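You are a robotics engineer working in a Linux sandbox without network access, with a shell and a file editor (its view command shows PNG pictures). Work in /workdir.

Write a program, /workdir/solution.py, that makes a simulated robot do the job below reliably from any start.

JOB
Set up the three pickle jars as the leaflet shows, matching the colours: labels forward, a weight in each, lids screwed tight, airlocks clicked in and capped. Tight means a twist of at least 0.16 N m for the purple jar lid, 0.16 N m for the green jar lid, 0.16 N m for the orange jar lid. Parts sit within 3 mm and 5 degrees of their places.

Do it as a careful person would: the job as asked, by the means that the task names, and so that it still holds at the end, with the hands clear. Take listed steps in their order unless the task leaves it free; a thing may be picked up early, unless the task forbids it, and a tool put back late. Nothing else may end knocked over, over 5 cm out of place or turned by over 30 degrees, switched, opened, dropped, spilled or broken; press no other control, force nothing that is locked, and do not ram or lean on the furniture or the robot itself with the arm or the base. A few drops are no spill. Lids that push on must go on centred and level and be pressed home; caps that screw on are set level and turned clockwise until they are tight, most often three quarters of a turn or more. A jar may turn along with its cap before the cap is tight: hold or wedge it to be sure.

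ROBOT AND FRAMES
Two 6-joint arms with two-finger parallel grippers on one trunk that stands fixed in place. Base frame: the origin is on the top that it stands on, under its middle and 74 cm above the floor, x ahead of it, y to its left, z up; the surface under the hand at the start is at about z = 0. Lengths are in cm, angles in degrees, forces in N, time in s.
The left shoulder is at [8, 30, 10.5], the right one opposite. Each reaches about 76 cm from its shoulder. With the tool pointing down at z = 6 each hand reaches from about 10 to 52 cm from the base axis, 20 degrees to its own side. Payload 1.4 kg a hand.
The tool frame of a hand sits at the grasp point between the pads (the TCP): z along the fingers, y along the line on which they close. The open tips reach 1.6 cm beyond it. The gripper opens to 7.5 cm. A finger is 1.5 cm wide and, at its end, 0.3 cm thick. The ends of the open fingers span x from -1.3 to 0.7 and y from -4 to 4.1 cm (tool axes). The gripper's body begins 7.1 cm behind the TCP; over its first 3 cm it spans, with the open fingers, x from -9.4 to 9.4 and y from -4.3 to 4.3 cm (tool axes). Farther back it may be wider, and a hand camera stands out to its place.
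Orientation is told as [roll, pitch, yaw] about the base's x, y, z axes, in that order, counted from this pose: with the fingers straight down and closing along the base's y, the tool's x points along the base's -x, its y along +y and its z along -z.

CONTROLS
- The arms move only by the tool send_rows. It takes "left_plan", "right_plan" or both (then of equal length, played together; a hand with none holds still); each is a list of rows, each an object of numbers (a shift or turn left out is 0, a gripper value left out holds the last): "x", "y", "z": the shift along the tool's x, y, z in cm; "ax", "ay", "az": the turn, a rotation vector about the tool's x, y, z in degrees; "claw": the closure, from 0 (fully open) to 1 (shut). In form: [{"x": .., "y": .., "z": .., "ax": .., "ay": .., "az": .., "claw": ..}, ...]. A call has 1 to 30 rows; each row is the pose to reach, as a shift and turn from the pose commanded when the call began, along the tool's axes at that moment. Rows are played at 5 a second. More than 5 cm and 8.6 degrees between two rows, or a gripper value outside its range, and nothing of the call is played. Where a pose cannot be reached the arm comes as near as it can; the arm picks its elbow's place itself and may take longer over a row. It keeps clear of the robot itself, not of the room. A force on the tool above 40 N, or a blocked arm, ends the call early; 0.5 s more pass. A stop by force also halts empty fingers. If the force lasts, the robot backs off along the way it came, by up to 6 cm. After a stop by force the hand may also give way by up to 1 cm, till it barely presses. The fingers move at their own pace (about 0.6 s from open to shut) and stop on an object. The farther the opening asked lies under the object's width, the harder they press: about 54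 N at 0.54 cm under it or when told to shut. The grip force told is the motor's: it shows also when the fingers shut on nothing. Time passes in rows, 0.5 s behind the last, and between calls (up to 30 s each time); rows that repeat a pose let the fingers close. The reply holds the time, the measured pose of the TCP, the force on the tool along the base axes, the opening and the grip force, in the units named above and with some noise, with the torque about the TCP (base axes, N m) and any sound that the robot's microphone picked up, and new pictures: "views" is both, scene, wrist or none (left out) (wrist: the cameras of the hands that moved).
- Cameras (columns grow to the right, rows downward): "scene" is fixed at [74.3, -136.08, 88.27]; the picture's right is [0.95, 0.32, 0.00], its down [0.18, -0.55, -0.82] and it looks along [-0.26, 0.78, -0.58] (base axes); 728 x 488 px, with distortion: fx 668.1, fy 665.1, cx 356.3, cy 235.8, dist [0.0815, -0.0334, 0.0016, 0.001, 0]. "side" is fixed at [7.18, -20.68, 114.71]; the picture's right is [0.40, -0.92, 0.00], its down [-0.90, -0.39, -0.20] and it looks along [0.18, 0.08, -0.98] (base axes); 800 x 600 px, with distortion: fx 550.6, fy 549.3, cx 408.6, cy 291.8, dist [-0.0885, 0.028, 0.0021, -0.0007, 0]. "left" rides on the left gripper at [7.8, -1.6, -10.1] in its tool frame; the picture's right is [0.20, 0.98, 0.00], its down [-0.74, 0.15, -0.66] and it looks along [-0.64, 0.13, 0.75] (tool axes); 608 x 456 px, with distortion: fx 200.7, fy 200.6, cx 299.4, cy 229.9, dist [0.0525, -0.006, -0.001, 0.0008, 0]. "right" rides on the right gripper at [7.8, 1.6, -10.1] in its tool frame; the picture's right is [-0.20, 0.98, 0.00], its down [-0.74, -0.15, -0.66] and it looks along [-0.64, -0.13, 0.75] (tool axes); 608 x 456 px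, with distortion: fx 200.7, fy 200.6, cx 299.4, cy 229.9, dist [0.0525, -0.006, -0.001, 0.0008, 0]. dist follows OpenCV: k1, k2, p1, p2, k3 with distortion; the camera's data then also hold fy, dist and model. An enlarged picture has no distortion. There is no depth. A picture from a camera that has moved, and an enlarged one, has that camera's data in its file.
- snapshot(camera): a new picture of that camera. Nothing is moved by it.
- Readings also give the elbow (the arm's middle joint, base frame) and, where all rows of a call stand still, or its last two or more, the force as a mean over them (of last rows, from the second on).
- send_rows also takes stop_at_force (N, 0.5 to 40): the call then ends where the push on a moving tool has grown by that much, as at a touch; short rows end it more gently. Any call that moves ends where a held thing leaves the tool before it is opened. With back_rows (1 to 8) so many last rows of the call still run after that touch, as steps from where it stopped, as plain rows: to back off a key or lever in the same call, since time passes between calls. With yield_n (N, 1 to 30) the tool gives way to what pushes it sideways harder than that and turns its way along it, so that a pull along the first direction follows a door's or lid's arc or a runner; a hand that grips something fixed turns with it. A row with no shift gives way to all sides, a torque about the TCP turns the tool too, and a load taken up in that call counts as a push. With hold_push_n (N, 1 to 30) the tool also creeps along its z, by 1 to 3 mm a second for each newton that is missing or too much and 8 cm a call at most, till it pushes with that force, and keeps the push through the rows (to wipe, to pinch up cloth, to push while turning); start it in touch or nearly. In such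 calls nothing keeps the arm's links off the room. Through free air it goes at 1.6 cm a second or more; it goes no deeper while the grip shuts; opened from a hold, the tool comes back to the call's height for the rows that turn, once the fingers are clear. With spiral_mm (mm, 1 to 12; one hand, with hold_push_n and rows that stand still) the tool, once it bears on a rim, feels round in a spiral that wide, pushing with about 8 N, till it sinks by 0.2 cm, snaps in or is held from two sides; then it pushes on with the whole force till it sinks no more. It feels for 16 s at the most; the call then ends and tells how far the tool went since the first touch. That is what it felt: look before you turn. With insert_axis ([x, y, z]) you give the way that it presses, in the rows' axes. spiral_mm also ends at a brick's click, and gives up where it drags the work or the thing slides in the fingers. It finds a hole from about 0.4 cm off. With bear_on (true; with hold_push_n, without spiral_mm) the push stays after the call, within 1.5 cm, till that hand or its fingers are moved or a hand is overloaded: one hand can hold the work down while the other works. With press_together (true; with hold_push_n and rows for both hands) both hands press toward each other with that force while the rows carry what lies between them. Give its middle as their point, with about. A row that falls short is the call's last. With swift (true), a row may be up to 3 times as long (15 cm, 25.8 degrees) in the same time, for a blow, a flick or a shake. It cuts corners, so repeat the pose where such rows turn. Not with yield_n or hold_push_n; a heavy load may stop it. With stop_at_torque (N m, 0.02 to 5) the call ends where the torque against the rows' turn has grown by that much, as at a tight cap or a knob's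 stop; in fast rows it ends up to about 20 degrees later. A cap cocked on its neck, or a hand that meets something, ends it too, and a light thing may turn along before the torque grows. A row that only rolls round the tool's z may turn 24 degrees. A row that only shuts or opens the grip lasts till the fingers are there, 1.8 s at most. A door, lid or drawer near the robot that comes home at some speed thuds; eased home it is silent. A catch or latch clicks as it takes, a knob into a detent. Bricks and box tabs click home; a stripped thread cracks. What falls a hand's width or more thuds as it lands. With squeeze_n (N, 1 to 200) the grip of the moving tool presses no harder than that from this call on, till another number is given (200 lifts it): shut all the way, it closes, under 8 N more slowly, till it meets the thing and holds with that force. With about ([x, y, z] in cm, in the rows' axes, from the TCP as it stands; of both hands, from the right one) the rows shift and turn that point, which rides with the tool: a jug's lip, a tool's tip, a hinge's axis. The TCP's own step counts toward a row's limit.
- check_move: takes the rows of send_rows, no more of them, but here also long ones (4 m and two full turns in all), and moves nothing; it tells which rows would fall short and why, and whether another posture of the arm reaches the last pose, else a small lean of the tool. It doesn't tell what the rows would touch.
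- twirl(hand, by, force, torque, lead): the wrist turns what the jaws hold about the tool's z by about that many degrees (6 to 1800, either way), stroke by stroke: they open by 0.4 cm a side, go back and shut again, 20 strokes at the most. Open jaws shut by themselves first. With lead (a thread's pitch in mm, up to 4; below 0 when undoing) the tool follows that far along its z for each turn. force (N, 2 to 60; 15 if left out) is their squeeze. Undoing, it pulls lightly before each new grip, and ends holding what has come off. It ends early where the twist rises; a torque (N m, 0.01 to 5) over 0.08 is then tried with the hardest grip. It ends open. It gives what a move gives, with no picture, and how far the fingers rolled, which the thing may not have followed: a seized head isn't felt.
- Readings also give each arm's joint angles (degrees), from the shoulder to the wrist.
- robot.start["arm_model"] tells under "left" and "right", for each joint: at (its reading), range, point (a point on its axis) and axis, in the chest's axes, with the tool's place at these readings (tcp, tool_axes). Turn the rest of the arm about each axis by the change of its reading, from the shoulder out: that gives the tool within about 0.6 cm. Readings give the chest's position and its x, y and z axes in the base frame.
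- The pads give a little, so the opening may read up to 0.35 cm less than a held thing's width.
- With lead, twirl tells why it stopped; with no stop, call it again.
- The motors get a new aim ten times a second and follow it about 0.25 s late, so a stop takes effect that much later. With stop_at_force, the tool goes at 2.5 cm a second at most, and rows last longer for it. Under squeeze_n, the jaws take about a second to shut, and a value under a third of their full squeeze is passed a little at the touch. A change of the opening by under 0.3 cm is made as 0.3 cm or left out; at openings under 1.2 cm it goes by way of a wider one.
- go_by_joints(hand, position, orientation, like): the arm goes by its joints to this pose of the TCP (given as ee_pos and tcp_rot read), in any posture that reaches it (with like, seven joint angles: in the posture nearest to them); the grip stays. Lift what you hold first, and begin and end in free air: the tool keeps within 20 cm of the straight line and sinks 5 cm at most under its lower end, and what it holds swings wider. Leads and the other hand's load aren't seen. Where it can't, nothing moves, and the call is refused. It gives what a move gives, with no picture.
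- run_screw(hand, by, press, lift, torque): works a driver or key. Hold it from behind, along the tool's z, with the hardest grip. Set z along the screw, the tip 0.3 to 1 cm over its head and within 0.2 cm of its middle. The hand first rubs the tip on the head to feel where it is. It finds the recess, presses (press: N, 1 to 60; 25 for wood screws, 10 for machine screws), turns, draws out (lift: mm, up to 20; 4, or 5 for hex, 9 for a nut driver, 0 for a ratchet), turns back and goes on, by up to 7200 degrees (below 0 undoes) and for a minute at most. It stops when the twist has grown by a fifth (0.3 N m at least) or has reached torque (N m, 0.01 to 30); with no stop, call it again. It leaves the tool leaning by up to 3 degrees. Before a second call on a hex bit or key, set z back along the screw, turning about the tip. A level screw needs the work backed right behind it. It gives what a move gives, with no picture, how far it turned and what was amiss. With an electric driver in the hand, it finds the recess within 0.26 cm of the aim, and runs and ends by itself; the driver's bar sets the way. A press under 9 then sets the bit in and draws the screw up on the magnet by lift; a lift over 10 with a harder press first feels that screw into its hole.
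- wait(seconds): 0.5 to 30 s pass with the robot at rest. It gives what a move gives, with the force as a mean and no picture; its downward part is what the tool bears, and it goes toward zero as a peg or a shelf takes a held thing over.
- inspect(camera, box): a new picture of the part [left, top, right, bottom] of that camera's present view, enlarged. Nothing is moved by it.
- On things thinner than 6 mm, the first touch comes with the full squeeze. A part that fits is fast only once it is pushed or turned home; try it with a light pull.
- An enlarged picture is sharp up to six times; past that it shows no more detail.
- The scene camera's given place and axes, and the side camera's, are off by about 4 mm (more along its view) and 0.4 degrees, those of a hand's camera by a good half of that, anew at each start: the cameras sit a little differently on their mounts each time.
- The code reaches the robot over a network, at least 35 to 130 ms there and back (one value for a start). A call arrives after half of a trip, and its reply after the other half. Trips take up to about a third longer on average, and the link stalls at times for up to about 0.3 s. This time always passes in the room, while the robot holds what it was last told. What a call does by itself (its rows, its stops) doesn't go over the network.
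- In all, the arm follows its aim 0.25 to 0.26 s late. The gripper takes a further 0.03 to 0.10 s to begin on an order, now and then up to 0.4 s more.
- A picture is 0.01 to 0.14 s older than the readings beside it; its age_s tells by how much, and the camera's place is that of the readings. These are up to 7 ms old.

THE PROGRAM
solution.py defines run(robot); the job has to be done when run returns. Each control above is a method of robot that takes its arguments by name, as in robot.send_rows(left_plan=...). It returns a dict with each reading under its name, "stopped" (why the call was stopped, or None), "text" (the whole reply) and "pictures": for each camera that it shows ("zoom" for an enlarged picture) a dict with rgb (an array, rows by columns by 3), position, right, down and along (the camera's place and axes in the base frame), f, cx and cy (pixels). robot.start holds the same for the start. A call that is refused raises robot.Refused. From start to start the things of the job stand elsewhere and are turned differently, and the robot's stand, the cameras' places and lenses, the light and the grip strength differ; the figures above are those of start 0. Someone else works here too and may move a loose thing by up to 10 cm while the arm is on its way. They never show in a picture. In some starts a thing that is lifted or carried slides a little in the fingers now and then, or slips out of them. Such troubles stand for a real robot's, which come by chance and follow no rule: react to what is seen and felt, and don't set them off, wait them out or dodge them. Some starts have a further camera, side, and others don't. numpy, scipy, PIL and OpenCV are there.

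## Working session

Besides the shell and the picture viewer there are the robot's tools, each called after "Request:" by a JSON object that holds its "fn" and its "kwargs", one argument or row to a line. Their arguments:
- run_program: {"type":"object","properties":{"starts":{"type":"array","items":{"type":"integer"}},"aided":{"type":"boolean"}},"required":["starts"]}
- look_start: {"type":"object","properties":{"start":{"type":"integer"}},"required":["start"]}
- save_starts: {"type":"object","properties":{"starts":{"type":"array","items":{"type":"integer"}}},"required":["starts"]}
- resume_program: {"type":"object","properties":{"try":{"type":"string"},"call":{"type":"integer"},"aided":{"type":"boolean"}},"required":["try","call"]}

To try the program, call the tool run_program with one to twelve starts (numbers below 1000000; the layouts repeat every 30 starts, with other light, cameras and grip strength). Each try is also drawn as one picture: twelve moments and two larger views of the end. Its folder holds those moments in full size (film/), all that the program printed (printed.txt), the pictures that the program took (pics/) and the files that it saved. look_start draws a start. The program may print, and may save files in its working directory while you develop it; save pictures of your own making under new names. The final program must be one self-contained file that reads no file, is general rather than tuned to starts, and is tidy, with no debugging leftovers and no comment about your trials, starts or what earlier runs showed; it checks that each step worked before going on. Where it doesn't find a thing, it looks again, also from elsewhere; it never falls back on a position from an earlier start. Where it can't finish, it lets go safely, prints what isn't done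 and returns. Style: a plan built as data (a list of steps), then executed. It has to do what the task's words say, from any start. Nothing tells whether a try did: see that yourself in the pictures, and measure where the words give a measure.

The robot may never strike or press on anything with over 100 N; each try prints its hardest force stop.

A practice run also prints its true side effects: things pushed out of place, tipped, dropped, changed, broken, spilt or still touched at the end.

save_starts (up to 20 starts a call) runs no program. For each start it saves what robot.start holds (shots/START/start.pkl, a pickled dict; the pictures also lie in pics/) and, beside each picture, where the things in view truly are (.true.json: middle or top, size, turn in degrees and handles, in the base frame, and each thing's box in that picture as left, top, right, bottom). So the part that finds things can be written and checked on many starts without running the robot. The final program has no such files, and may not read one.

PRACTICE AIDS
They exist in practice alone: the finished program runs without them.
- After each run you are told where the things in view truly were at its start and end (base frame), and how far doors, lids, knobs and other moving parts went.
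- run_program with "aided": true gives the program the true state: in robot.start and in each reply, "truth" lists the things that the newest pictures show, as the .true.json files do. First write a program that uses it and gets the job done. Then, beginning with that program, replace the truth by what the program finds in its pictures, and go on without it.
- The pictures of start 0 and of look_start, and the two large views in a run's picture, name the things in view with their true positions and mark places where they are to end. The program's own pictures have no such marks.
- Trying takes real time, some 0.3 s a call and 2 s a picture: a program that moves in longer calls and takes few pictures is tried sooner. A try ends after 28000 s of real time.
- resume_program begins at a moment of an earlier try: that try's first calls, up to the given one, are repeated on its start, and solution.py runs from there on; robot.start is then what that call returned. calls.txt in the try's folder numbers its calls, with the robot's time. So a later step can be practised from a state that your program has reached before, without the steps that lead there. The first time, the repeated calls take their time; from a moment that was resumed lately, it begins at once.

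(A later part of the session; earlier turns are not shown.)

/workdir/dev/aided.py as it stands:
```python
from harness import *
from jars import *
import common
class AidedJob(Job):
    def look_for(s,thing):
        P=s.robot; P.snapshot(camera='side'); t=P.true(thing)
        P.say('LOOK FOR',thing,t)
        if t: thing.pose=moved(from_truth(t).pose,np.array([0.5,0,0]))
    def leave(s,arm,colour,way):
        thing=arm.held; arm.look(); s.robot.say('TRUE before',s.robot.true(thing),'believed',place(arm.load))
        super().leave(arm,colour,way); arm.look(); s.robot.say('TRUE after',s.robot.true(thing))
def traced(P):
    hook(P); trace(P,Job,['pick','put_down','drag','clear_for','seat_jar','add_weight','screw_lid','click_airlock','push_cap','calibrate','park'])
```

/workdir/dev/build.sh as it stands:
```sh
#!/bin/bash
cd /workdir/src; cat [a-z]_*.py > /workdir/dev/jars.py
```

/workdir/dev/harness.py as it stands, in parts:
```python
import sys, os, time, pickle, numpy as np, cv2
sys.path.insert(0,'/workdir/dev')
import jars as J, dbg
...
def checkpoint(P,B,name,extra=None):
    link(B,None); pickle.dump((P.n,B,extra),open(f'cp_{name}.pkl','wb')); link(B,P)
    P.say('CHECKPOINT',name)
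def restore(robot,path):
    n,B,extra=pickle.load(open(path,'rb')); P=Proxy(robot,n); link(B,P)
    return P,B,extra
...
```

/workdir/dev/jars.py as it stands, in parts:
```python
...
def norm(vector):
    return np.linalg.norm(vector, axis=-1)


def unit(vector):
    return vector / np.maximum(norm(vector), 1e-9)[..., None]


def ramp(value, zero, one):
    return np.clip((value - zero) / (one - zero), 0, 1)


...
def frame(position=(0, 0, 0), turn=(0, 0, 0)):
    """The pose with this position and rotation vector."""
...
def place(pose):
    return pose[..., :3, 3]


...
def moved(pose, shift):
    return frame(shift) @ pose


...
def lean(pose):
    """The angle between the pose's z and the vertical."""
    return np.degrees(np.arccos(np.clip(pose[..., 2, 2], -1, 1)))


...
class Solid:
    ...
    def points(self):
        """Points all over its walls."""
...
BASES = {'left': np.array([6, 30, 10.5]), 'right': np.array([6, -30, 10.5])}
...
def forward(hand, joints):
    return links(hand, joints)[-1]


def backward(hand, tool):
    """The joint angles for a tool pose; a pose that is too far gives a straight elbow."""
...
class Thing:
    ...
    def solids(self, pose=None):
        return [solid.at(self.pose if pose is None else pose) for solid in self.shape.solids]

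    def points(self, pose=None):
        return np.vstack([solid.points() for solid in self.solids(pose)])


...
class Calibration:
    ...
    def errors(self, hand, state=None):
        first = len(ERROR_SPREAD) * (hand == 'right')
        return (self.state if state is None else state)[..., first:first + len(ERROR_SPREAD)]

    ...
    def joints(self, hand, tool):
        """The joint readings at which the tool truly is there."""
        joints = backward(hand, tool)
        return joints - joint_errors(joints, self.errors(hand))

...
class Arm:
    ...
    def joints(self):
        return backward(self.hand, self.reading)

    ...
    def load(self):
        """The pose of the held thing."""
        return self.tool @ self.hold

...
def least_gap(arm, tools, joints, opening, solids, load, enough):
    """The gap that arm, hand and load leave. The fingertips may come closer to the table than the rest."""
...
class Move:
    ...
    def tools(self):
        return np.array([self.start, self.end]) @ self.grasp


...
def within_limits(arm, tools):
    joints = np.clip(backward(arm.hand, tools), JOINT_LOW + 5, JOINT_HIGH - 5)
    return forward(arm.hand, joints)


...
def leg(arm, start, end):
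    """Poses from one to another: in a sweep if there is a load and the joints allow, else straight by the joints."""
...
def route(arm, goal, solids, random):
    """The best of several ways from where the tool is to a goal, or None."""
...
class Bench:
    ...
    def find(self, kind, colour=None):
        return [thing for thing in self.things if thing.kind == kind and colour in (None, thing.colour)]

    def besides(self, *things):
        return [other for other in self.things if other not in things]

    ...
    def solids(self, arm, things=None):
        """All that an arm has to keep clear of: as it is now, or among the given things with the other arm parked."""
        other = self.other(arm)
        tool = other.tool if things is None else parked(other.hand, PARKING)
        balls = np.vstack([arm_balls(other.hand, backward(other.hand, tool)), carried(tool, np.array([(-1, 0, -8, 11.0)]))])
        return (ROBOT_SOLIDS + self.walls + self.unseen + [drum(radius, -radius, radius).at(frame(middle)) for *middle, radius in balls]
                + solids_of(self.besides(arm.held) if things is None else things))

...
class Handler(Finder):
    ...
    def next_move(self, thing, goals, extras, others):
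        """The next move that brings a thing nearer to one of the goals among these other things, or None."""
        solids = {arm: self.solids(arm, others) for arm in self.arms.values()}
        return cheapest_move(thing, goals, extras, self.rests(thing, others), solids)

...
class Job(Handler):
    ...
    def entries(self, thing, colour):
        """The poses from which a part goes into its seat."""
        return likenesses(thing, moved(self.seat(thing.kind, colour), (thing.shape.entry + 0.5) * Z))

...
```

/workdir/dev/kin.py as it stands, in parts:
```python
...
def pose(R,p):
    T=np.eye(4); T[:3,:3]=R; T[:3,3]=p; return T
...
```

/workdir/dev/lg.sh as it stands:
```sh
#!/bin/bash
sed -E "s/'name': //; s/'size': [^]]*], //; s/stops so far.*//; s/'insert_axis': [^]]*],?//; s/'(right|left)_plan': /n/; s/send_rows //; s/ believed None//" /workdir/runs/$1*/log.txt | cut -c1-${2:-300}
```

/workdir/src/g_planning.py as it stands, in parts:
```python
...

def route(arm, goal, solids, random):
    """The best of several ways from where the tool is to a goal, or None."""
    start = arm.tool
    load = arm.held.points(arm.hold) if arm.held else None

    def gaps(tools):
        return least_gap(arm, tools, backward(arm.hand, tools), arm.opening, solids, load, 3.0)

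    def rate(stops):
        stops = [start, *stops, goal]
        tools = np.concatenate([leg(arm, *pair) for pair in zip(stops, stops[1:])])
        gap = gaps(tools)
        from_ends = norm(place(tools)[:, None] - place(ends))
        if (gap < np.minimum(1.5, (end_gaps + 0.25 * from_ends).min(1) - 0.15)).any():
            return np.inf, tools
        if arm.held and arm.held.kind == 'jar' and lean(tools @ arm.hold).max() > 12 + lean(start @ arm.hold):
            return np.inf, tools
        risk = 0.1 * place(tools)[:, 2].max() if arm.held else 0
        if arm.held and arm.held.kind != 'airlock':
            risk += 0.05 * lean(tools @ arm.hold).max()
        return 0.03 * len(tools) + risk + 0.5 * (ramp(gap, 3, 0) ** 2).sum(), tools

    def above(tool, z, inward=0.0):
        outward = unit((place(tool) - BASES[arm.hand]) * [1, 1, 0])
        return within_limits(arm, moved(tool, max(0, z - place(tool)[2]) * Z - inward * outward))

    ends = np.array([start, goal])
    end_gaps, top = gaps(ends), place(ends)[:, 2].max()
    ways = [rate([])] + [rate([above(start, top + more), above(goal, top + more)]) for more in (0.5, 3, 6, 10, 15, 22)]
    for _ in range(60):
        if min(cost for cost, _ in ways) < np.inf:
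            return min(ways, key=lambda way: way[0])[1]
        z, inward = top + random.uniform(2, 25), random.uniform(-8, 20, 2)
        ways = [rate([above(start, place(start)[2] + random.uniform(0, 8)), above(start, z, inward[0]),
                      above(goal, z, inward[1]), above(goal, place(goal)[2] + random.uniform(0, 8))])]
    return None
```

```bash
cd /workdir && dev/lg.sh 018 230
```

```text
[75] == seat_jar green
[75] == pick green jar@[ 16.33 -13.27   3.82] Move(right cost 3.5 final to [ 41.19 -23.3    3.  ] tilts [19.63 20.  ])
[75] == park left
[76] {n30} t 80.5 pos [16.29, -14.02, 12.67] F [0.4, -1.3, 0.0] T [-0.05, 0.0, -0.01] w 7.51 0.1
[77]   fit green jar q 0.60 vis 1.00 moved [-0.14  0.65  0.27  1.56  1.33 -0.25] at [ 15.88 -12.98   4.78] lean 1.2 err [0.58 0.62 0.08] tilt 0 yaw 51.0 50.7
[78] {n1} t 81.6 pos [15.89, -13.86, 12.71] F [-1.1, -1.4, -1.5] T [0.02, -0.02, -0.01] w 7.51 0.0
[79] {n1} t 82.4 pos [15.82, -13.79, 12.73] F [1.0, -0.2, -0.3] T [-0.01, 0.01, 0.02] w 7.51 0.0
[80]   fit green jar q 0.60 vis 1.00 moved [-0.05  0.03  0.28  0.51  0.22  0.29] at [ 15.87 -13.02   4.8 ] lean 1.6 err [0.57 0.58 0.1 ] tilt 0 yaw 51.0 51.0
[81] {n10} t 85.3 pos [15.79, -13.75, 6.44] F [-0.4, 0.2, 1.2] T [-0.04, 0.06, 0.0] w 7.51 0.1
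[82] {n1} t 86.1 pos [15.66, -13.8, 5.85] F [1.3, 1.4, 0.2] T [-0.06, 0.03, -0.03] w 7.51 0.1
[83] {n5, 'squeeze_n': 50} t 87.9 pos [15.7, -13.76, 5.84] F [-0.17, 0.04, 0.9] T [0.04, -0.08, 0.02] w 5.58 54.4
[84] {n4} t 89.3 pos [15.58, -13.78, 8.7] F [0.4, -0.1, -4.2] T [0.03, 0.02, 0.03] w 5.58 53.8
[85]   fit green jar q 0.52 vis 0.69 moved [ 0.04  0.06 -0.01  0.58  0.05 -0.11] at [ 15.72 -13.04   7.65] lean 2.2 err [0.62 0.56 0.15] tilt 0 yaw 51.0 51.0
[86] {n17} t 93.5 pos [40.25, -23.83, 10.29] F [0.7, -0.5, -2.3] T [0.01, 0.02, 0.03] w 5.58 54.2
[87]   fit green jar q 0.50 vis 0.70 moved [-0.09  0.14 -0.14  1.83  0.16  0.17] at [ 41.08 -23.38   9.17] lean 2.2 err [ 0.98  0.32 -0.33] tilt 1 yaw -45.0 -45.6
[88]   fit rack q 0.66 vis 0.80 moved [-0.13  0.12  0.    0.23  0.05  0.14] at [ 41.19 -23.13   1.2 ] lean 0.2
[89] {n2} t 94.8 pos [40.27, -23.55, 9.09] F [-2.9, -0.8, -4.1] T [-0.01, -0.07, 0.01] w 5.58 53.8
[90] {n1} t 95.6 pos [40.28, -23.54, 9.1] F [-1.5, -0.1, -3.3] T [0.02, 0.01, 0.04] w 5.58 54.0
[91] {n1} t 96.4 pos [40.22, -23.59, 8.96] F [-0.3, -0.3, -2.8] T [0.02, 0.04, 0.01] w 5.58 53.6
[92]   fit green jar q 0.52 vis 0.68 moved [ 0.03 -0.23  0.23 -2.3  -0.28 -0.25] at [ 41.   -23.27   8.05] lean 2.3 err [ 0.9   0.33 -0.05] tilt 3 yaw -45.0 -45.6
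[93]   fit rack q 0.65 vis 0.82 moved [-0.07  0.12  0.03  0.19 -0.01  0.22] at [ 41.12 -23.19   1.23] lean 0.2
[94] {n1} t 97.7 pos [40.17, -23.57, 8.75] F [2.2, -0.1, -1.7] T [0.02, 0.04, 0.05] w 5.58 53.9
[95] {n1} t 98.4 pos [40.17, -23.55, 8.65] F [1.6, 0.2, -2.2] T [-0.04, 0.04, 0.0] w 5.58 54.2
[96] {n1} t 99.2 pos [40.3, -23.66, 8.77] F [-1.8, 1.0, -3.5] T [-0.05, 0.03, -0.01] w 5.58 53.4
[97] {n1} t 100.0 pos [40.48, -23.67, 8.79] F [-3.4, -0.4, -4.3] T [-0.02, 0.03, -0.04] w 5.58 54.5
[98] {n1} t 100.8 pos [40.32, -23.56, 8.65] F [3.3, -0.2, -2.6] T [0.01, 0.02, 0.02] w 5.58 54.1
[99] {n1} t 101.6 pos [40.27, -23.56, 8.8] F [-2.4, -0.3, -4.1] T [-0.01, 0.03, 0.01] w 5.58 53.8
[100] {n3} t 102.8 pos [40.46, -23.45, 7.2] F [0.5, 0.4, -1.2] T [0.0, -0.01, 0.0] w 5.58 54.2
[101] {n1} t 103.6 pos [40.44, -23.49, 6.98] F [0.6, 0.1, -2.0] T [0.03, 0.05, -0.05] w 5.58 54.1
[102] {n6, 'hold_push_n': 3, } t 105.4 pos [40.39, -23.41, 6.31] F [0.85, 0.22, -0.75] T [0.01, -0.09, -0.02] w 5.58 53.8
[103] TRUE before {'jar of beans', 'centre': [40.3, -23.4, 5.5], 'yaw': -45.0, 'tilt': 1, 'foot_top_z': [0.8, 10.3]} believed [ 41.21 -23.04   0.72]
[104] {n2} t 107.5 pos [40.39, -23.41, 6.31] F [0.16, -0.23, -0.05] T [0.01, -0.01, -0.02] w 7.17 0.0
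[105] {n8} t 109.7 pos [40.54, -23.45, 13.16] F [-0.3, 0.4, -1.7] T [0.02, -0.03, 0.0] w 7.17 0.1
[106] TRUE after {'jar of beans', 'centre': [40.3, -23.4, 5.5], 'yaw': -44.0, 'tilt': 0, 'foot_top_z': [0.8, 10.2]}
[106] CHECKPOINT seat_jar
[106] == add_weight green
[106] == pick weight@[ 38.75 -55.73   0.97] Move(right cost 2.8 final to [ 41.03 -23.32  10.7 ] tilts [20. 20.])
[106] == park left
[107] {n2} t 111.2 pos [40.42, -23.51, 13.26] F [0.53, 0.15, -0.02] T [0.01, -0.02, -0.02] w 3.57 0.0
[108] {n24} t 116.7 pos [37.78, -55.15, 7.03] F [0.3, -0.6, 0.5] T [0.0, 0.02, -0.01] w 3.57 0.2
[109]   fit weight q 0.86 vis 1.00 moved [ 0.   -0.38  0.08 -0.02 -0.01  0.  ] at [ 38.5  -56.03   1.28] lean 0.0 err [ 0.5  -0.23  0.08] tilt 0 yaw -143.0 -40.0
[110] {n1} t 117.7 pos [37.8, -55.34, 7.25] F [-1.1, 1.0, -0.8] T [-0.02, -0.04, 0.01] w 3.57 0.2
[111] {n1} t 118.5 pos [37.74, -55.38, 7.38] F [-1.5, 2.7, -1.0] T [-0.01, -0.05, 0.0] w 3.57 0.1
[112]   fit weight q 0.87 vis 1.00 moved [-0.02 -0.08  0.08 -0.04 -0.    0.  ] at [ 38.44 -56.08   1.28] lean 0.1 err [ 0.44 -0.28  0.08] tilt 0 yaw -143.0 -40.0
[113] {n6} t 120.5 pos [37.31, -55.45, 3.74] F [-0.1, 0.1, 1.8] T [0.01, 0.03, 0.03] w 3.57 0.1
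[114] {n1} t 121.3 pos [37.49, -55.53, 3.39] F [-2.8, 1.1, 0.1] T [0.01, -0.01, 0.01] w 3.57 0.1
[115] {n1} t 122.1 pos [37.56, -55.55, 3.09] F [0.4, 0.3, 1.6] T [0.01, 0.01, 0.01] w 3.57 0.0
[116] {n1} t 123.0 pos [37.54, -55.52, 2.91] F [-2.8, 2.3, -0.3] T [0.02, 0.01, 0.04] w 3.57 0.1
[117] {n5, 'squeeze_n': 40} t 125.2 pos [37.6, -55.55, 2.94] F [0.22, 0.03, 1.57] T [0.04, 0.03, 0.02] w 1.46 33.0
[118] {n3} t 126.4 pos [37.69, -55.63, 5.61] F [0.2, -0.3, -2.2] T [0.01, -0.05, 0.02] w 1.46 32.3
[119]   fit weight q 0.91 vis 0.69 moved [ 0.03 -0.12 -0.07 -1.02 -0.16  0.02] at [ 38.49 -56.24   3.87] lean 1.1 err [ 0.59 -0.24  0.07] tilt 0 yaw -142.0 -40.1
[120] {n23} t 131.8 pos [39.96, -23.71, 15.2] F [3.3, 0.3, 1.7] T [0.02, 0.04, 0.02] w 1.46 32.2
[121]   fit weight q 0.89 vis 0.69 moved [-0.05  0.02  0.09  0.05 -0.54 -0.01] at [ 40.88 -23.51  13.5 ] lean 0.9 err [ 0.68  0.09 -0.1 ] tilt 1 yaw -97.0 4.9
[122]   fit rack q 0.76 vis 0.52 moved [-0.08 -0.    0.02 -0.04 -0.    0.11] at [ 40.98 -23.27   1.22] lean 0.0
[123] {n2} t 133.1 pos [40.15, -23.56, 14.18] F [0.4, 0.3, 0.5] T [0.0, -0.01, 0.01] w 1.46 32.7
[124] {n1} t 133.8 pos [40.04, -23.45, 13.69] F [1.4, -0.1, -0.2] T [-0.05, 0.01, -0.02] w 1.46 32.7
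[125] {n1} t 134.6 pos [40.04, -23.47, 13.69] F [2.5, -0.4, 0.5] T [-0.04, 0.0, -0.01] w 1.46 32.5
[126] {n1} t 135.4 pos [40.1, -23.52, 13.73] F [0.8, 0.2, -0.4] T [-0.03, -0.01, 0.03] w 1.46 33.1
[127] {n1} t 136.2 pos [40.17, -23.41, 13.93] F [-1.6, -1.1, -2.2] T [-0.04, -0.01, 0.04] w 1.46 32.9
[128] {n1} t 137.0 pos [40.16, -23.44, 13.94] F [0.4, 0.1, 0.4] T [-0.02, -0.03, 0.01] w 1.46 32.7
[129]   fit weight q 0.91 vis 0.68 moved [0.02 0.01 0.06 0.08 0.25 0.03] at [ 41.13 -23.22  12.24] lean 0.1 err [ 0.73  0.08 -0.06] tilt 0 yaw -97.0 5.1
[130]   fit rack q 0.77 vis 0.53 moved [-0.03 -0.02 -0.01 -0.06  0.04  0.  ] at [ 41.03 -23.3    1.19] lean 0.1
[131] {n1} t 138.1 pos [40.0, -23.46, 13.74] F [-1.5, 1.3, -1.0] T [0.04, -0.05, 0.03] w 1.46 32.5
[132] {n1} t 138.9 pos [40.02, -23.49, 13.64] F [-0.3, 0.4, -0.9] T [0.02, -0.04, 0.01] w 1.46 32.2
[133] {n1} t 139.7 pos [40.07, -23.45, 13.65] F [1.1, 0.9, -0.3] T [0.03, 0.03, -0.01] w 1.46 32.5
[134] {n1} t 140.5 pos [40.08, -23.49, 13.77] F [1.2, 0.2, -0.3] T [-0.05, -0.03, -0.03] w 1.46 32.3
[135] {n5} t 142.1 pos [40.08, -23.6, 10.86] F [1.1, 0.6, 0.8] T [-0.04, 0.01, -0.02] w 1.46 32.7
[136] {n1} t 142.9 pos [40.07, -23.58, 10.65] F [-0.4, -0.2, 0.0] T [-0.06, 0.03, -0.02] w 1.46 32.5
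[137] {n6, 'hold_push_n': 1.5, } t 144.7 pos [40.08, -23.52, 10.37] F [0.06, -0.24, 0.54] T [0.0, 0.01, 0.02] w 1.46 32.5
[138] TRUE before {'pickle weight', 'centre': [40.3, -23.4, 8.8], 'yaw': -97.0, 'tilt': 0, 'foot_top_z': [7.5, 10.0]} believed [ 41.03 -23.3    7.45]
[139] {n2} t 145.8 pos [40.08, -23.51, 10.29] F [-1.21, -0.3, -0.13] T [0.01, 0.03, -0.02] w 2.24 0.1
[140] {n6} t 147.6 pos [40.2, -23.6, 15.45] F [-2.6, -1.2, -1.5] T [0.02, -0.02, 0.01] w 2.24 0.2
[141] TRUE after {'pickle weight', 'centre': [40.3, -23.4, 8.4], 'yaw': -97.0, 'tilt': 0, 'foot_top_z': [7.2, 9.7]}
[141] CHECKPOINT add_weight
[141] == screw_lid green
[141] == pick green lid@[ 8.41 -5.87  1.15] Move(right cost 4.2 final to [ 41.08 -23.31  10.7 ] tilts [24.97 25.  ])
[141] == park left
[142] {n2} t 149.4 pos [40.14, -23.61, 15.34] F [-0.64, -0.07, -0.59] T [0.03, -0.02, -0.04] w 7.51 0.0
[143] {n20} t 154.0 pos [8.81, -6.65, 6.12] F [-0.6, 1.5, 0.3] T [-0.02, -0.01, -0.01] w 7.51 0.0
[144]   fit green lid q 0.69 vis 1.00 moved [ 0.56  0.05  0.48 -0.04 -0.15  0.  ] at [ 7.95 -5.55  1.63] lean 0.1 err [0.65 0.55 0.43] tilt 0 yaw -118.0 140.0
[145] {n1} t 155.1 pos [8.32, -6.34, 6.49] F [0.4, 0.2, -0.2] T [0.0, 0.01, -0.02] w 7.51 0.1
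[146] {n1} t 155.9 pos [8.23, -6.31, 6.61] F [0.3, -0.2, -1.5] T [0.03, -0.01, 0.01] w 7.51 0.2
[147]   fit green lid q 0.68 vis 1.00 moved [ 0.06  0.05  0.46 -0.04 -0.2  -0.  ] at [ 7.88 -5.55  1.62] lean 0.3 err [0.58 0.55 0.42] tilt 0 yaw -118.0 140.0
[148] {n5} t 157.8 pos [8.05, -6.45, 3.49] F [0.0, -0.1, 1.5] T [0.0, 0.02, 0.03] w 7.51 0.1
[149] {n2} t 158.9 pos [8.11, -6.49, 2.69] F [0.1, 0.5, -0.1] T [0.0, -0.02, 0.0] w 7.51 0.1
[150] {n5, 'squeeze_n': 40} t 161.1 pos [8.13, -6.53, 2.58] F [0.53, 0.17, 0.51] T [0.01, 0.09, 0.03] w 5.81 32.8
[151] {n4} t 162.5 pos [8.11, -6.44, 5.42] F [-0.5, 0.2, -1.8] T [0.03, -0.02, 0.04] w 5.81 32.3
[152]   fit green lid q 0.59 vis 0.74 moved [ 0.08 -0.1  -0.06 -0.31 -0.4   0.03] at [ 7.78 -5.43  4.39] lean 1.1 err [0.58 0.57 0.39] tilt 0 yaw -118.0 140.1
[152] !! screw_lid the right arm has no clear way
```

View /workdir/runs/018_start0/film.png

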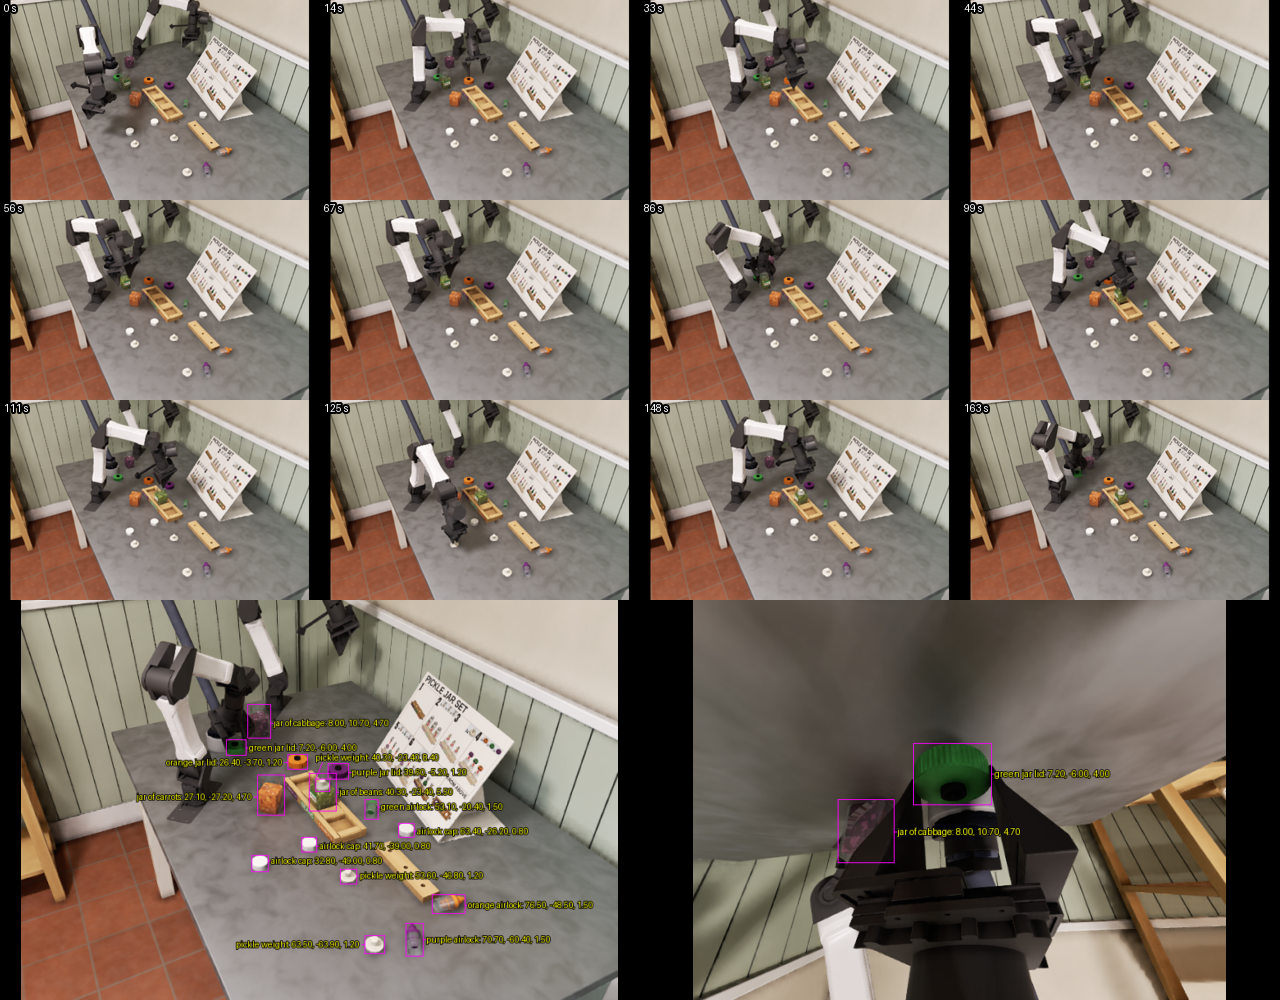

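```bash
cd /workdir && cat > /tmp/t1.py <<'E'
import sys; sys.path.insert(0,'/workdir/dev')
from aided import *
n,B,_=pickle.load(open('/workdir/runs/018_start0/cp_add_weight.pkl','rb'))
lid=B.find('lid','green')[0]; lid.pose=frame([7.88,-5.55,0])
move=B.next_move(lid,B.entries(lid,'green'),0.0,B.besides(lid)); arm=move.arm
print(backward('right',move.tools))
T=moved(move.tools[0],3.4*Z); arm.reading=forward('right',B.calibration.joints('right',T)); arm.opening=5.8; arm.held=lid; arm.hold=np.linalg.inv(move.grasp)
goal=moved(move.tools[1],1.5*Z); solids=B.solids(arm); load=lid.points(arm.hold)
for z in (0,3,6,10):
    up=within_limits(arm,moved(T,z*Z)); tools=np.concatenate([leg(arm,T,up),leg(arm,up,moved(goal,3*Z))])
    print(z,least_gap(arm,tools,backward('right',tools),5.8,solids,load,3.0))
print(place(tools))
print(route(arm,goal,solids,B.random) is None)
E
python /tmp/t1.py; tail -5 runs/018_start0/calls.txt
```

```text
[[ 74.95 -10.26 138.59  37.98 -26.96 -61.75]
 [ 11.74  -0.31 106.3   44.19   3.37   5.86]]
0 [1.82 2.09 2.47 3.   3.   3.   3.   3.   3.   3.   3.   3.   3.   3.   3.   3.   3.   3.   3.   3.   3.  ]
3 [1.82 1.82 2.09 2.47 3.   3.   3.   3.   3.   3.   3.   3.   3.   3.   3.   3.   3.   3.   3.   3.   3.   3.  ]
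6 [1.82 1.82 1.82 2.09 2.47 3.   3.   3.   3.   3.   3.   3.   3.   3.   3.   3.   3.   3.   3.   3.   3.   3.   3.  ]
10 [1.82 1.82 1.82 1.82 1.82 2.09 2.47 3.   3.   3.   3.   3.   3.   3.   3.   3.   3.   3.   3.   3.   3.   3.   3.   3.   3.  ]
[[  8.26  -5.87   7.62]
 [  8.26  -5.87   9.62]
 [  8.26  -5.87  11.62]
 [  8.26  -5.87  13.62]
 [  8.26  -5.87  15.62]
 [  9.9   -5.52  15.71]
 [ 11.58  -5.29  15.8 ]
 [ 13.32  -5.17  15.89]
 [ 15.09  -5.18  15.98]
 [ 16.89  -5.32  16.07]
 [ 18.71  -5.58  16.16]
 [ 20.53  -5.98  16.25]
 [ 22.36  -6.51  16.34]
 [ 24.18  -7.18  16.43]
 [ 25.98  -7.99  16.52]
 [ 27.75  -8.94  16.61]
 [ 29.48 -10.03  16.7 ]
 [ 31.15 -11.25  16.79]
 [ 32.77 -12.61  16.88]
 [ 34.31 -14.1   16.97]
 [ 35.77 -15.72  17.06]
 [ 37.13 -17.46  17.15]
 [ 38.4  -19.31  17.24]
 [ 39.55 -21.28  17.33]
 [ 40.58 -23.35  17.42]]
False
148 157.8 s send_rows
149 158.9 s send_rows
150 161.1 s send_rows
151 162.5 s send_rows
152 162.6 s inspect
```

```bash
cd /workdir && cat > /tmp/t1.py <<'E'
import sys; sys.path.insert(0,'/workdir/dev')
from aided import *
import glob
n,B,_=pickle.load(open('/workdir/runs/018_start0/cp_add_weight.pkl','rb'))
lid=B.find('lid','green')[0]
move=B.next_move(lid,B.entries(lid,'green'),0.0,B.besides(lid)); arm=move.arm
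print(backward('right',move.tools))
v,th,start,fr,re,t=pickle.load(open(glob.glob('runs/018_start0/fits/0152*pkl')[0],'rb'))
er=B.calibration.errors('right')
T=v.pose@np.linalg.inv(frame(er[12:15],er[15:])@B.calibration.mounts['right']); arm.reading=forward('right',B.calibration.joints('right',T)); arm.opening=5.8; arm.held=lid; arm.hold=np.linalg.inv(T)@start
print(arm.joints,arm.hold,np.linalg.inv(move.grasp))
goal=moved(move.tools[1],1.5*Z); solids=B.solids(arm); load=lid.points(arm.hold)
for z in (0,3,6,10):
    up=within_limits(arm,moved(T,z*Z)); tools=np.concatenate([leg(arm,T,up),leg(arm,up,moved(goal,3*Z))])
    print(z,least_gap(arm,tools,backward('right',tools),5.8,solids,load,3.0))
print(route(arm,goal,solids,B.random) is None)
E
python /tmp/t1.py
```

```text
[[ 77.01  -8.94 136.59  40.41 -22.1  -60.65]
 [ 11.42   4.21 100.1   50.82   2.72   5.84]]
[ 78.47 -11.86 131.1   49.55 -22.16 -61.44] [[-0.91 -0.   -0.42  0.5 ]
 [-0.    1.    0.   -0.  ]
 [ 0.42  0.   -0.91  2.2 ]
 [ 0.    0.    0.    1.  ]] [[-0.91 -0.   -0.42  0.57]
 [ 0.    1.    0.    0.  ]
 [ 0.42 -0.   -0.91  2.22]
 [ 0.    0.    0.    1.  ]]
0 [1.1  1.2  1.58 2.69 3.   3.   3.   3.   3.   3.   3.   3.   3.   3.   3.   3.   3.   3.   3.   3.   3.  ]
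3 [1.1  1.1  1.2  1.58 2.69 3.   3.   3.   3.   3.   3.   3.   3.   3.   3.   3.   3.   3.   3.   3.   3.   3.  ]
6 [1.1  1.1  1.1  1.1  1.2  1.58 2.69 3.   3.   3.   3.   3.   3.   3.   3.   3.   3.   3.   3.   3.   3.   3.   3.   3.  ]
10 [1.1  1.1  1.1  1.1  1.1  1.2  1.58 2.69 3.   3.   3.   3.   3.   3.   3.   3.   3.   3.   3.   3.   3.   3.   3.   3.   3.  ]
True
```

```bash
cd /workdir && python - <<'E'
import re
s=open('src/g_planning.py').read()
a=s.index('def route(')
s=s[:a]+'''def route(arm, goal, solids, random):
    """The best of several ways from where the tool is to a goal, or None."""
    start = arm.tool
    load = arm.held.points(arm.hold) if arm.held else None

    def gaps(tools):
        return least_gap(arm, tools, backward(arm.hand, tools), arm.opening, solids, load, 3.0)

    def rate(*stops):
        """By how much a way comes too near to anything, its cost, and its poses."""
        stops = [start, *stops, goal]
        tools = np.concatenate([leg(arm, *pair) for pair in zip(stops, stops[1:])])
        gap = gaps(tools)
        if gap.min() < min(0.8, max(end_gaps.min() - 0.2, 0.05), end_gaps.min() - 0.01):
            return np.inf, np.inf, tools
        cost = 0.03 * len(tools) + 0.5 * (ramp(gap, 3, 0) ** 2).sum()
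        if arm.held:
            leaning = lean(tools @ arm.hold).max() - lean(ends @ arm.hold).max()
            cost += 0.1 * place(tools)[:, 2].max() + 0.05 * leaning
            if arm.held.kind == 'jar' and leaning > 12:
                return np.inf, np.inf, tools
        wanted = np.minimum(1.5, (end_gaps + 0.25 * norm(place(tools)[:, None] - place(ends))).min(1) - 0.15)
        return np.maximum(wanted - gap, 0).sum(), cost, tools

    def above(tool, z, inward=0.0):
        outward = unit((place(tool) - BASES[arm.hand]) * [1, 1, 0])
        return within_limits(arm, moved(tool, max(0, z - place(tool)[2]) * Z - inward * outward))

    ends = np.array([start, goal])
    end_gaps, heights = gaps(ends), place(ends)[:, 2]
    ways = [rate()] + [rate(*(above(end, heights.max() + more) for end in ends)) for more in (0.5, 3, 6, 10, 15, 22)]
    while len(ways) < 100 and min(way[0] for way in ways) > 0.02 * (len(ways) - 7):
        z, inward, rise = heights.max() + random.uniform(2, 25), random.uniform(-8, 20, 2), heights + random.uniform(0, 8, 2)
        ways.append(rate(above(start, rise[0]), above(start, z, inward[0]), above(goal, z, inward[1]), above(goal, rise[1])))
    _, cost, tools = min(ways, key=lambda way: 10 * way[0] + way[1])
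    return tools if np.isfinite(cost) else None
'''
s=s.replace("if gap.min() < min(0.8, max(end_gaps.min() - 0.2, 0.05), end_gaps.min() - 0.01):","if gap.min() < min(0.8, end_gaps.min() - 0.2) or (gap < 0).sum() > 2:")
open('src/g_planning.py','w').write(s)
E
dev/build.sh; python /tmp/t1.py | tail -1; cat > solution.py <<'E'
import sys; sys.path.insert(0,'/workdir/dev')
from aided import *
def run(robot):
    P,B,_=restore(robot,'/workdir/runs/018_start0/cp_add_weight.pkl'); B.__class__=AidedJob; traced(P)
    for f in (B.screw_lid,B.click_airlock,B.push_cap):
        f('green'); checkpoint(P,B,f.__name__)
E
```

```text
False
```

Request:
{"fn": "resume_program", "kwargs": {
  "try": "018_start0",
  "call": 141,
  "aided": true
}}

```text
start 0: the program ran to its end; ended at 393 s after 157 calls; force stops 0; side effects: none; picture: runs/019_start0/film.png
truly, at the start (base frame, cm): jar of cabbage middle [8.0, 10.7, 4.7], turned 140.0 degrees; pickle weight middle [53.6, -46.8, 1.2], turned 169.0 degrees; airlock cap middle [63.4, -26.2, 0.8], turned 118.0 degrees; jar of beans middle [15.3, -13.6, 4.7], turned 51.0 degrees; pickle weight middle [38.0, -55.8, 1.2], turned -143.0 degrees; airlock cap middle [41.7, -39.0, 0.8], turned -31.0 degrees; jar of carrots middle [27.1, -27.2, 4.7], turned -179.0 degrees; pickle weight middle [63.5, -63.9, 1.2], turned 16.0 degrees; airlock cap middle [32.8, -49.0, 0.8], turned 42.0 degrees; purple jar lid middle [39.6, -5.2, 1.2], turned -95.0 degrees; purple airlock middle [70.7, -60.4, 1.5], turned -75.0 degrees; green jar lid middle [7.3, -6.1, 1.2], turned -118.0 degrees; green airlock middle [53.1, -20.4, 1.5], turned -85.0 degrees; orange jar lid middle [26.4, -3.7, 1.2], turned -146.0 degrees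; orange airlock middle [76.5, -48.5, 1.5], turned -142.0 degrees; leaflet middle [67.4, -5.4, 13.3], turned -55.0 degrees
truly, at the end (base frame, cm): jar of cabbage middle [8.0, 10.7, 4.7], turned 140.0 degrees; pickle weight middle [53.6, -46.8, 1.2], turned 169.0 degrees; airlock cap middle [63.4, -26.2, 0.8], turned 118.0 degrees; jar of beans middle [40.3, -23.4, 5.5], turned -46.0 degrees; pickle weight middle [40.2, -23.1, 8.4], turned -79.0 degrees; airlock cap middle [41.7, -39.0, 0.8], turned -31.0 degrees; jar of carrots middle [27.1, -27.2, 4.7], turned -179.0 degrees; pickle weight middle [63.5, -63.9, 1.2], turned 16.0 degrees; airlock cap middle [40.3, -23.4, 16.7], turned 96.0 degrees; purple jar lid middle [39.6, -5.2, 1.2], turned -95.0 degrees; purple airlock middle [70.7, -60.4, 1.5], turned -75.0 degrees; green jar lid middle [40.3, -23.4, 10.0], turned 104.0 degrees; green airlock middle [40.3, -23.4, 13.8], turned -180.0 degrees; orange jar lid middle [26.4, -3.7, 1.2], turned -146.0 degrees; orange airlock middle [76.5, -48.5, 1.5], turned -142.0 degrees; leaflet middle [67.4, -5.4, 13.3], turned -55.0 degrees
```

```bash
cd /workdir && dev/lg.sh 019 260 | grep -vE "^\[[0-9]+\] \{n[12]\} " | sed -E 's/ T \[[^]]*\]//'
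```

```text
[141] == screw_lid green
[141] == pick green lid@[ 8.41 -5.87  1.15] Move(right cost 4.2 final to [ 41.08 -23.31  10.7 ] tilts [24.97 25.  ])
[141] == park left
[143] {n20} t 154.1 pos [8.85, -6.72, 6.09] F [0.1, 2.1, 0.6] w 7.51 0.1
[144]   fit green lid q 0.70 vis 1.00 moved [ 0.52  0.05  0.47 -0.04 -0.17 -0.  ] at [ 7.98 -5.57  1.62] lean 0.1 err [0.68 0.53 0.42] tilt 0 yaw -118.0 140.0
[147]   fit green lid q 0.69 vis 1.00 moved [ 0.09  0.04  0.49 -0.04 -0.2  -0.  ] at [ 7.89 -5.55  1.65] lean 0.3 err [0.59 0.55 0.45] tilt 0 yaw -118.0 140.0
[148] {n5} t 158.1 pos [8.07, -6.46, 3.43] F [1.7, -0.3, 0.8] w 7.51 0.1
[150] {n5, 'squeeze_n': 40} t 161.1 pos [8.16, -6.42, 2.71] F [0.02, -0.02, -0.08] w 5.78 36.6
[151] {n3} t 162.3 pos [8.24, -6.41, 5.47] F [0.0, -1.8, -1.7] w 5.78 36.7
[152]   fit green lid q 0.59 vis 0.75 moved [ 0.02 -0.08 -0.07 -0.31 -0.5  -0.02] at [ 7.99 -5.5   4.33] lean 0.9 err [0.69 0.6  0.33] tilt 0 yaw -118.0 140.0
[153] {n30} t 169.4 pos [29.0, -25.72, 18.39] F [-1.3, 0.1, -1.7] w 5.78 36.3
[154] {n7} t 171.4 pos [40.22, -23.62, 14.85] F [0.0, -0.1, 1.4] w 5.78 36.4
[156]   fit green lid q 0.64 vis 0.75 moved [ 0.06 -0.01  0.03 -0.09 -0.43  0.06] at [ 41.16 -23.42  13.11] lean 1.0 err [ 0.76  0.08 -0.09] tilt 1 yaw 107.0 5.3
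[157]   fit rack q 0.75 vis 0.45 moved [-0.01 -0.01  0.02 -0.04 -0.03  0.03] at [ 41.06 -23.3    1.22] lean 0.0
[164]   fit green lid q 0.66 vis 0.75 moved [-0.02 -0.   -0.   -0.06 -0.04  0.04] at [ 41.19 -23.22  12.05] lean 0.3 err [ 0.79 -0.02 -0.15] tilt 1 yaw 107.0 5.2
[165]   fit rack q 0.76 vis 0.47 moved [-0.   -0.03  0.01 -0.07  0.01 -0.05] at [ 41.06 -23.33   1.21] lean 0.1
[174] {n6, 'hold_push_n': 3, } t 186.5 pos [39.99, -23.55, 11.74] F [0.68, 0.66, 3.17] w 5.78 36.1
[176] {n14} t 191.6 pos [40.56, -23.74, 11.72] F [-2.7, 0.5, -1.7] w 7.17 0.0
[179] {n5, 'squeeze_n': 30} t 195.3 pos [40.38, -23.72, 11.78] F [-0.12, 0.33, -0.03] w 5.78 26.0
[180] {n24, 'stop_at_torque': 0.3, 'hold_push_n': 3, } t 200.7 pos [40.03, -23.3, 11.62] F [-2.8, 0.5, 3.3] w 5.78 26.8
[182] {n25} t 207.5 pos [40.45, -23.86, 11.59] F [2.3, -0.2, 1.6] w 7.17 0.0
[186] {n5, 'squeeze_n': 30} t 212.1 pos [40.44, -23.77, 11.77] F [1.49, 0.42, 1.6] w 5.78 26.1
[187] {n24, 'stop_at_torque': 0.3, 'hold_push_n': 3, } t 217.5 pos [39.97, -23.22, 11.58] F [-2.1, 0.0, 3.2] w 5.75 25.7
[189] {n25} t 224.3 pos [40.31, -23.73, 11.61] F [-2.3, 0.6, -1.7] w 7.17 0.0
[190] {n5, 'squeeze_n': 30} t 226.5 pos [40.38, -23.76, 11.62] F [1.31, 0.25, 1.69] w 5.75 26.2
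[191] {n24, 'stop_at_torque': 0.3, 'hold_push_n': 3, } t 231.9 pos [40.03, -23.26, 11.51] F [-2.3, 0.1, 3.6] w 5.75 26.2
[193] {n25} t 238.8 pos [40.4, -23.8, 11.33] F [2.2, 0.3, 1.2] w 7.24 0.1
[195] {n5, 'squeeze_n': 30} t 241.7 pos [40.42, -23.73, 11.45] F [0.03, -0.02, -0.36] w 5.78 26.0
[196] {n24, 'stop_at_torque': 0.3, 'hold_push_n': 3, } t 247.1 pos [40.01, -23.36, 11.26] F [-3.7, 0.6, 3.2] w 5.78 26.0
[198] {n25} t 253.9 pos [40.38, -23.77, 11.24] F [2.2, 0.2, 1.3] w 7.17 0.1
[199] {n5, 'squeeze_n': 30} t 256.1 pos [40.4, -23.77, 11.25] F [0.21, 0.21, 0.08] w 5.78 32.5
[200] {n24, 'stop_at_torque': 0.3, 'hold_push_n': 3, } t 261.5 pos [39.98, -23.23, 11.08] F [-2.3, -0.1, 3.4] w 5.78 31.7
[202] {n25} t 268.4 pos [40.54, -23.8, 10.92] F [0.8, 0.0, 1.3] w 7.17 0.0
[205] {n5, 'squeeze_n': 30} t 272.2 pos [40.41, -23.71, 11.18] F [-1.48, 0.01, -0.17] w 5.78 26.5
[206] {n24, 'stop_at_torque': 0.3, 'hold_push_n': 3, } t 277.9 pos [40.02, -23.33, 10.99] F [-2.1, -1.0, 3.7] w 5.78 26.0
[208] {n25} t 284.9 pos [40.28, -23.88, 10.85] F [0.0, 0.2, -0.6] w 7.17 0.0
[210] {n5, 'squeeze_n': 30} t 287.9 pos [40.39, -23.75, 11.03] F [-0.62, 0.01, -0.13] w 5.78 25.5
[211] {n24, 'stop_at_torque': 0.3, 'hold_push_n': 3, } t 289.5 pos [40.3, -23.61, 10.97] F [-2.5, -1.0, 0.3] w 5.78 31.8 STOP stopped in row 3 (right hand): the torque grew by the amount asked; the commanded pose is now the measured one s
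[213] {n3} t 291.9 pos [40.51, -23.83, 11.06] F [-2.9, -0.1, -1.2] w 7.17 0.1
[214] {n5, 'squeeze_n': 30} t 294.1 pos [40.39, -23.77, 11.06] F [-0.86, -0.2, -0.19] w 5.78 32.2
[215] {n24, 'stop_at_torque': 0.3, 'hold_push_n': 3, } t 295.1 pos [40.43, -23.76, 11.04] F [-1.0, 0.3, -0.5] w 5.78 32.2 STOP stopped in row 3 (right hand): the torque grew by the amount asked; the commanded pose is now the measured one 
[216] TRUE before {'green jar lid', 'centre': [40.3, -23.3, 10.0], 'yaw': 106.0, 'tilt': 0, 'foot_top_z': [8.8, 11.2]} believed [ 41.07 -23.36   9.44]
[218] {n5} t 298.0 pos [40.47, -23.69, 15.01] F [-3.5, -0.8, -1.7] w 7.38 0.1
[219] TRUE after {'green jar lid', 'centre': [40.3, -23.3, 10.0], 'yaw': 106.0, 'tilt': 0, 'foot_top_z': [8.8, 11.2]}
[219] CHECKPOINT screw_lid
[219] == click_airlock green
[219] == pick green airlock@[ 53.89 -20.45   1.46] Move(right cost 4.1 final to [ 41.09 -23.31  11.7 ] tilts [ 8.29 82.  ])
[219] == park left
[221] {n30} t 307.1 pos [57.91, -20.9, 12.67] F [-3.1, -0.3, -0.9] w 4.49 0.1
[222] {n8} t 309.4 pos [53.15, -21.42, 6.9] F [-2.5, 0.0, -1.3] w 4.49 0.1
[223]   fit green airlock q 0.59 vis 1.00 moved [ 0.07  0.18 -0.2   1.08 -1.11  2.23] at [ 53.76 -20.26   1.45] lean 88.7 err [ 0.66  0.14 -0.05] tilt 90 yaw -85.0 -84.9
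[226]   fit green airlock q 0.58 vis 1.00 moved [ 0.05  0.    0.07 -0.16 -0.23  4.02] at [ 53.75 -20.33   1.5 ] lean 89.0 err [ 0.65  0.07 -0.  ] tilt 90 yaw -85.0 -85.1
[227] {n6} t 313.6 pos [52.76, -21.32, 3.05] F [3.7, -0.3, -0.1] w 4.49 0.0
[231] {n5, 'squeeze_n': 40} t 318.3 pos [52.81, -21.33, 2.34] F [-0.32, 0.15, 0.44] w 2.86 31.7
[232] {n3} t 319.5 pos [52.8, -21.21, 4.87] F [0.1, -0.2, -1.7] w 2.86 32.3
[234]   fit green airlock q 0.49 vis 0.68 moved [-0.07  0.11 -0.09  0.09  0.   -0.01] at [ 53.74 -20.21   4.39] lean 88.9 err [ 0.74  0.19 -0.01] tilt 90 yaw 5.0 -85.0
[235] {n30} t 327.3 pos [43.82, -22.82, 18.15] F [2.2, 1.2, 1.1] w 2.86 31.9
[236] {n7} t 329.4 pos [39.82, -23.48, 16.98] F [0.3, -0.4, 0.9] w 2.86 32.7
[237]   fit green airlock q 0.40 vis 0.68 moved [ 0.03 -0.    0.02 -0.01 -0.55  0.03] at [ 41.1  -23.45  16.45] lean 0.8 err [ 0.8   0.05 -0.05] tilt 1 yaw 163.0 36.1
[238]   fit rack q 0.00 vis 0.00 moved [ 0.  0. -0. -0.  0.  0.] at [ 41.09 -23.31   1.2 ] lean 0.0
[239]   fit green lid q 0.23 vis 0.62 moved [-0.16 -0.06 -0.25 -0.04  0.03 -0.  ] at [ 40.93 -23.24   9.75] lean 0.1 err [ 0.63  0.06 -0.25] tilt 0 yaw 106.0 -45.0
[243]   fit green airlock q 0.41 vis 0.68 moved [ 0.06 -0.01 -0.04  0.   -0.41  0.02] at [ 41.1  -23.29  15.09] lean 0.2 err [ 0.7   0.11 -0.01] tilt 1 yaw 162.0 3.3
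[244]   fit rack q 0.88 vis 0.07 moved [-0.04  0.01 -0.05  0.05  0.11  0.07] at [ 41.07 -23.27   1.15] lean 0.1
[245]   fit green lid q 0.29 vis 0.79 moved [-0.04  0.22 -0.02  0.01  0.07  0.  ] at [ 41.22 -23.12   9.98] lean 0.1 err [ 0.92  0.18 -0.02] tilt 0 yaw 106.0 -45.0
[258] {n15, 'hold_push_n': 28, } t 346.5 pos [41.24, -23.11, 13.16] F [-4.54, -1.25, 10.07] w 2.89 32.7
[259] TRUE before {'green airlock', 'centre': [41.4, -23.4, 14.0], 'yaw': 165.0, 'tilt': 7, 'foot_top_z': [10.4, 17.6]} believed [ 43.38 -22.83   9.77]
[261] {n7} t 349.8 pos [41.09, -22.9, 14.33] F [-1.2, -0.5, -1.0] w 4.49 0.1
[262] {n5} t 351.3 pos [40.9, -23.12, 18.6] F [0.9, 1.9, -0.6] w 4.49 0.0
[263] TRUE after {'green airlock', 'centre': [40.3, -23.3, 13.8], 'yaw': 174.0, 'tilt': 0, 'foot_top_z': [10.5, 17.2]}
[263] CHECKPOINT click_airlock
[263] == push_cap green
[263] == pick cap@[ 33.62 -48.99   0.8 ] Move(right cost 3.4 final to [ 41.09 -23.31  17.4 ] tilts [20.01 20.  ])
[263] == park left
[265] {n30} t 359.6 pos [33.74, -49.13, 13.35] F [1.0, -2.0, 1.2] w 5.37 0.0
[266] {n4} t 361.0 pos [32.92, -48.54, 6.19] F [2.2, -2.2, 0.3] w 5.37 0.0
[267]   fit cap q 0.81 vis 1.00 moved [-0.04 -0.28  0.01  0.01  0.06 -0.  ] at [ 33.41 -49.18   0.81] lean 0.1 err [ 0.61 -0.18  0.01] tilt 0 yaw 42.0 -40.0
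[269]   fit cap q 0.78 vis 1.00 moved [-0.02 -0.14  0.06  0.02  0.08 -0.  ] at [ 33.31 -49.27   0.86] lean 0.1 err [ 0.51 -0.27  0.06] tilt 0 yaw 42.0 -40.0
[270] {n5} t 363.8 pos [32.52, -48.55, 3.09] F [-1.2, 0.0, 0.5] w 5.37 0.0
[273] {n5, 'squeeze_n': 20} t 368.3 pos [32.44, -48.68, 2.23] F [-0.31, 0.26, 0.02] w 3.67 16.1
[274] {n4} t 369.6 pos [32.4, -48.65, 5.19] F [-0.8, 1.2, -0.8] w 3.67 16.5
[275]   fit cap q 0.64 vis 0.68 moved [-0.02 -0.12  0.04 -0.44  0.73  0.07] at [ 33.23 -49.27   3.85] lean 0.9 err [ 0.53 -0.17  0.05] tilt 0 yaw 42.0 -40.0
[276] {n24} t 375.3 pos [39.96, -23.64, 21.15] F [-2.8, -0.2, -1.9] w 3.67 15.7
[277]   fit cap q 0.58 vis 0.68 moved [ 0.06  0.02  0.04  0.23 -0.75  0.03] at [ 41.02 -23.43  19.78] lean 0.3 err [ 0.72 -0.03 -0.12] tilt 1 yaw 87.0 5.1
[278]   fit rack q 0.74 vis 0.48 moved [ 0.07 -0.02 -0.05 -0.03 -0.08  0.12] at [ 41.12 -23.37   1.15] lean 0.1
[279]   fit green lid q 0.63 vis 0.28 moved [ 0.07 -0.07 -0.19 -0.01 -0.01 -0.  ] at [ 41.09 -23.41   9.81] lean 0.0 err [ 0.79 -0.01 -0.19] tilt 0 yaw 104.0 -45.0
[280] {n3} t 377.0 pos [39.98, -23.77, 19.58] F [1.5, 0.7, 1.7] w 3.67 16.1
[283]   fit cap q 0.56 vis 0.68 moved [ 0.01 -0.02  0.02  0.02 -0.13  0.04] at [ 41.11 -23.43  18.1 ] lean 0.5 err [ 0.71  0.07 -0.  ] tilt 1 yaw 87.0 5.1
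[284]   fit rack q 0.74 vis 0.50 moved [ 0.01 -0.01  0.02 -0.03 -0.03  0.01] at [ 41.06 -23.33   1.22] lean 0.0
[285]   fit green lid q 0.62 vis 0.31 moved [-0.06  0.08 -0.09 -0.01 -0.01 -0.  ] at [ 41.11 -23.31   9.91] lean 0.0 err [ 0.81  0.09 -0.09] tilt 0 yaw 104.0 -45.0
[294] {n15, 'hold_push_n': 28, } t 389.7 pos [40.9, -23.51, 13.08] F [0.44, -0.04, 10.27] w 3.26 14.7
[295] TRUE before {'airlock cap', 'centre': [40.5, -23.4, 16.6], 'yaw': 96.0, 'tilt': 1, 'foot_top_z': [15.8, 17.5]} believed [ 41.97 -23.26  10.94]
[297] {n4} t 392.4 pos [40.27, -23.61, 16.49] F [-2.5, -0.2, -1.1] w 5.37 0.0
[298] TRUE after {'airlock cap', 'centre': [40.3, -23.4, 16.7], 'yaw': 96.0, 'tilt': 0, 'foot_top_z': [15.9, 17.5]}
[298] CHECKPOINT push_cap
```

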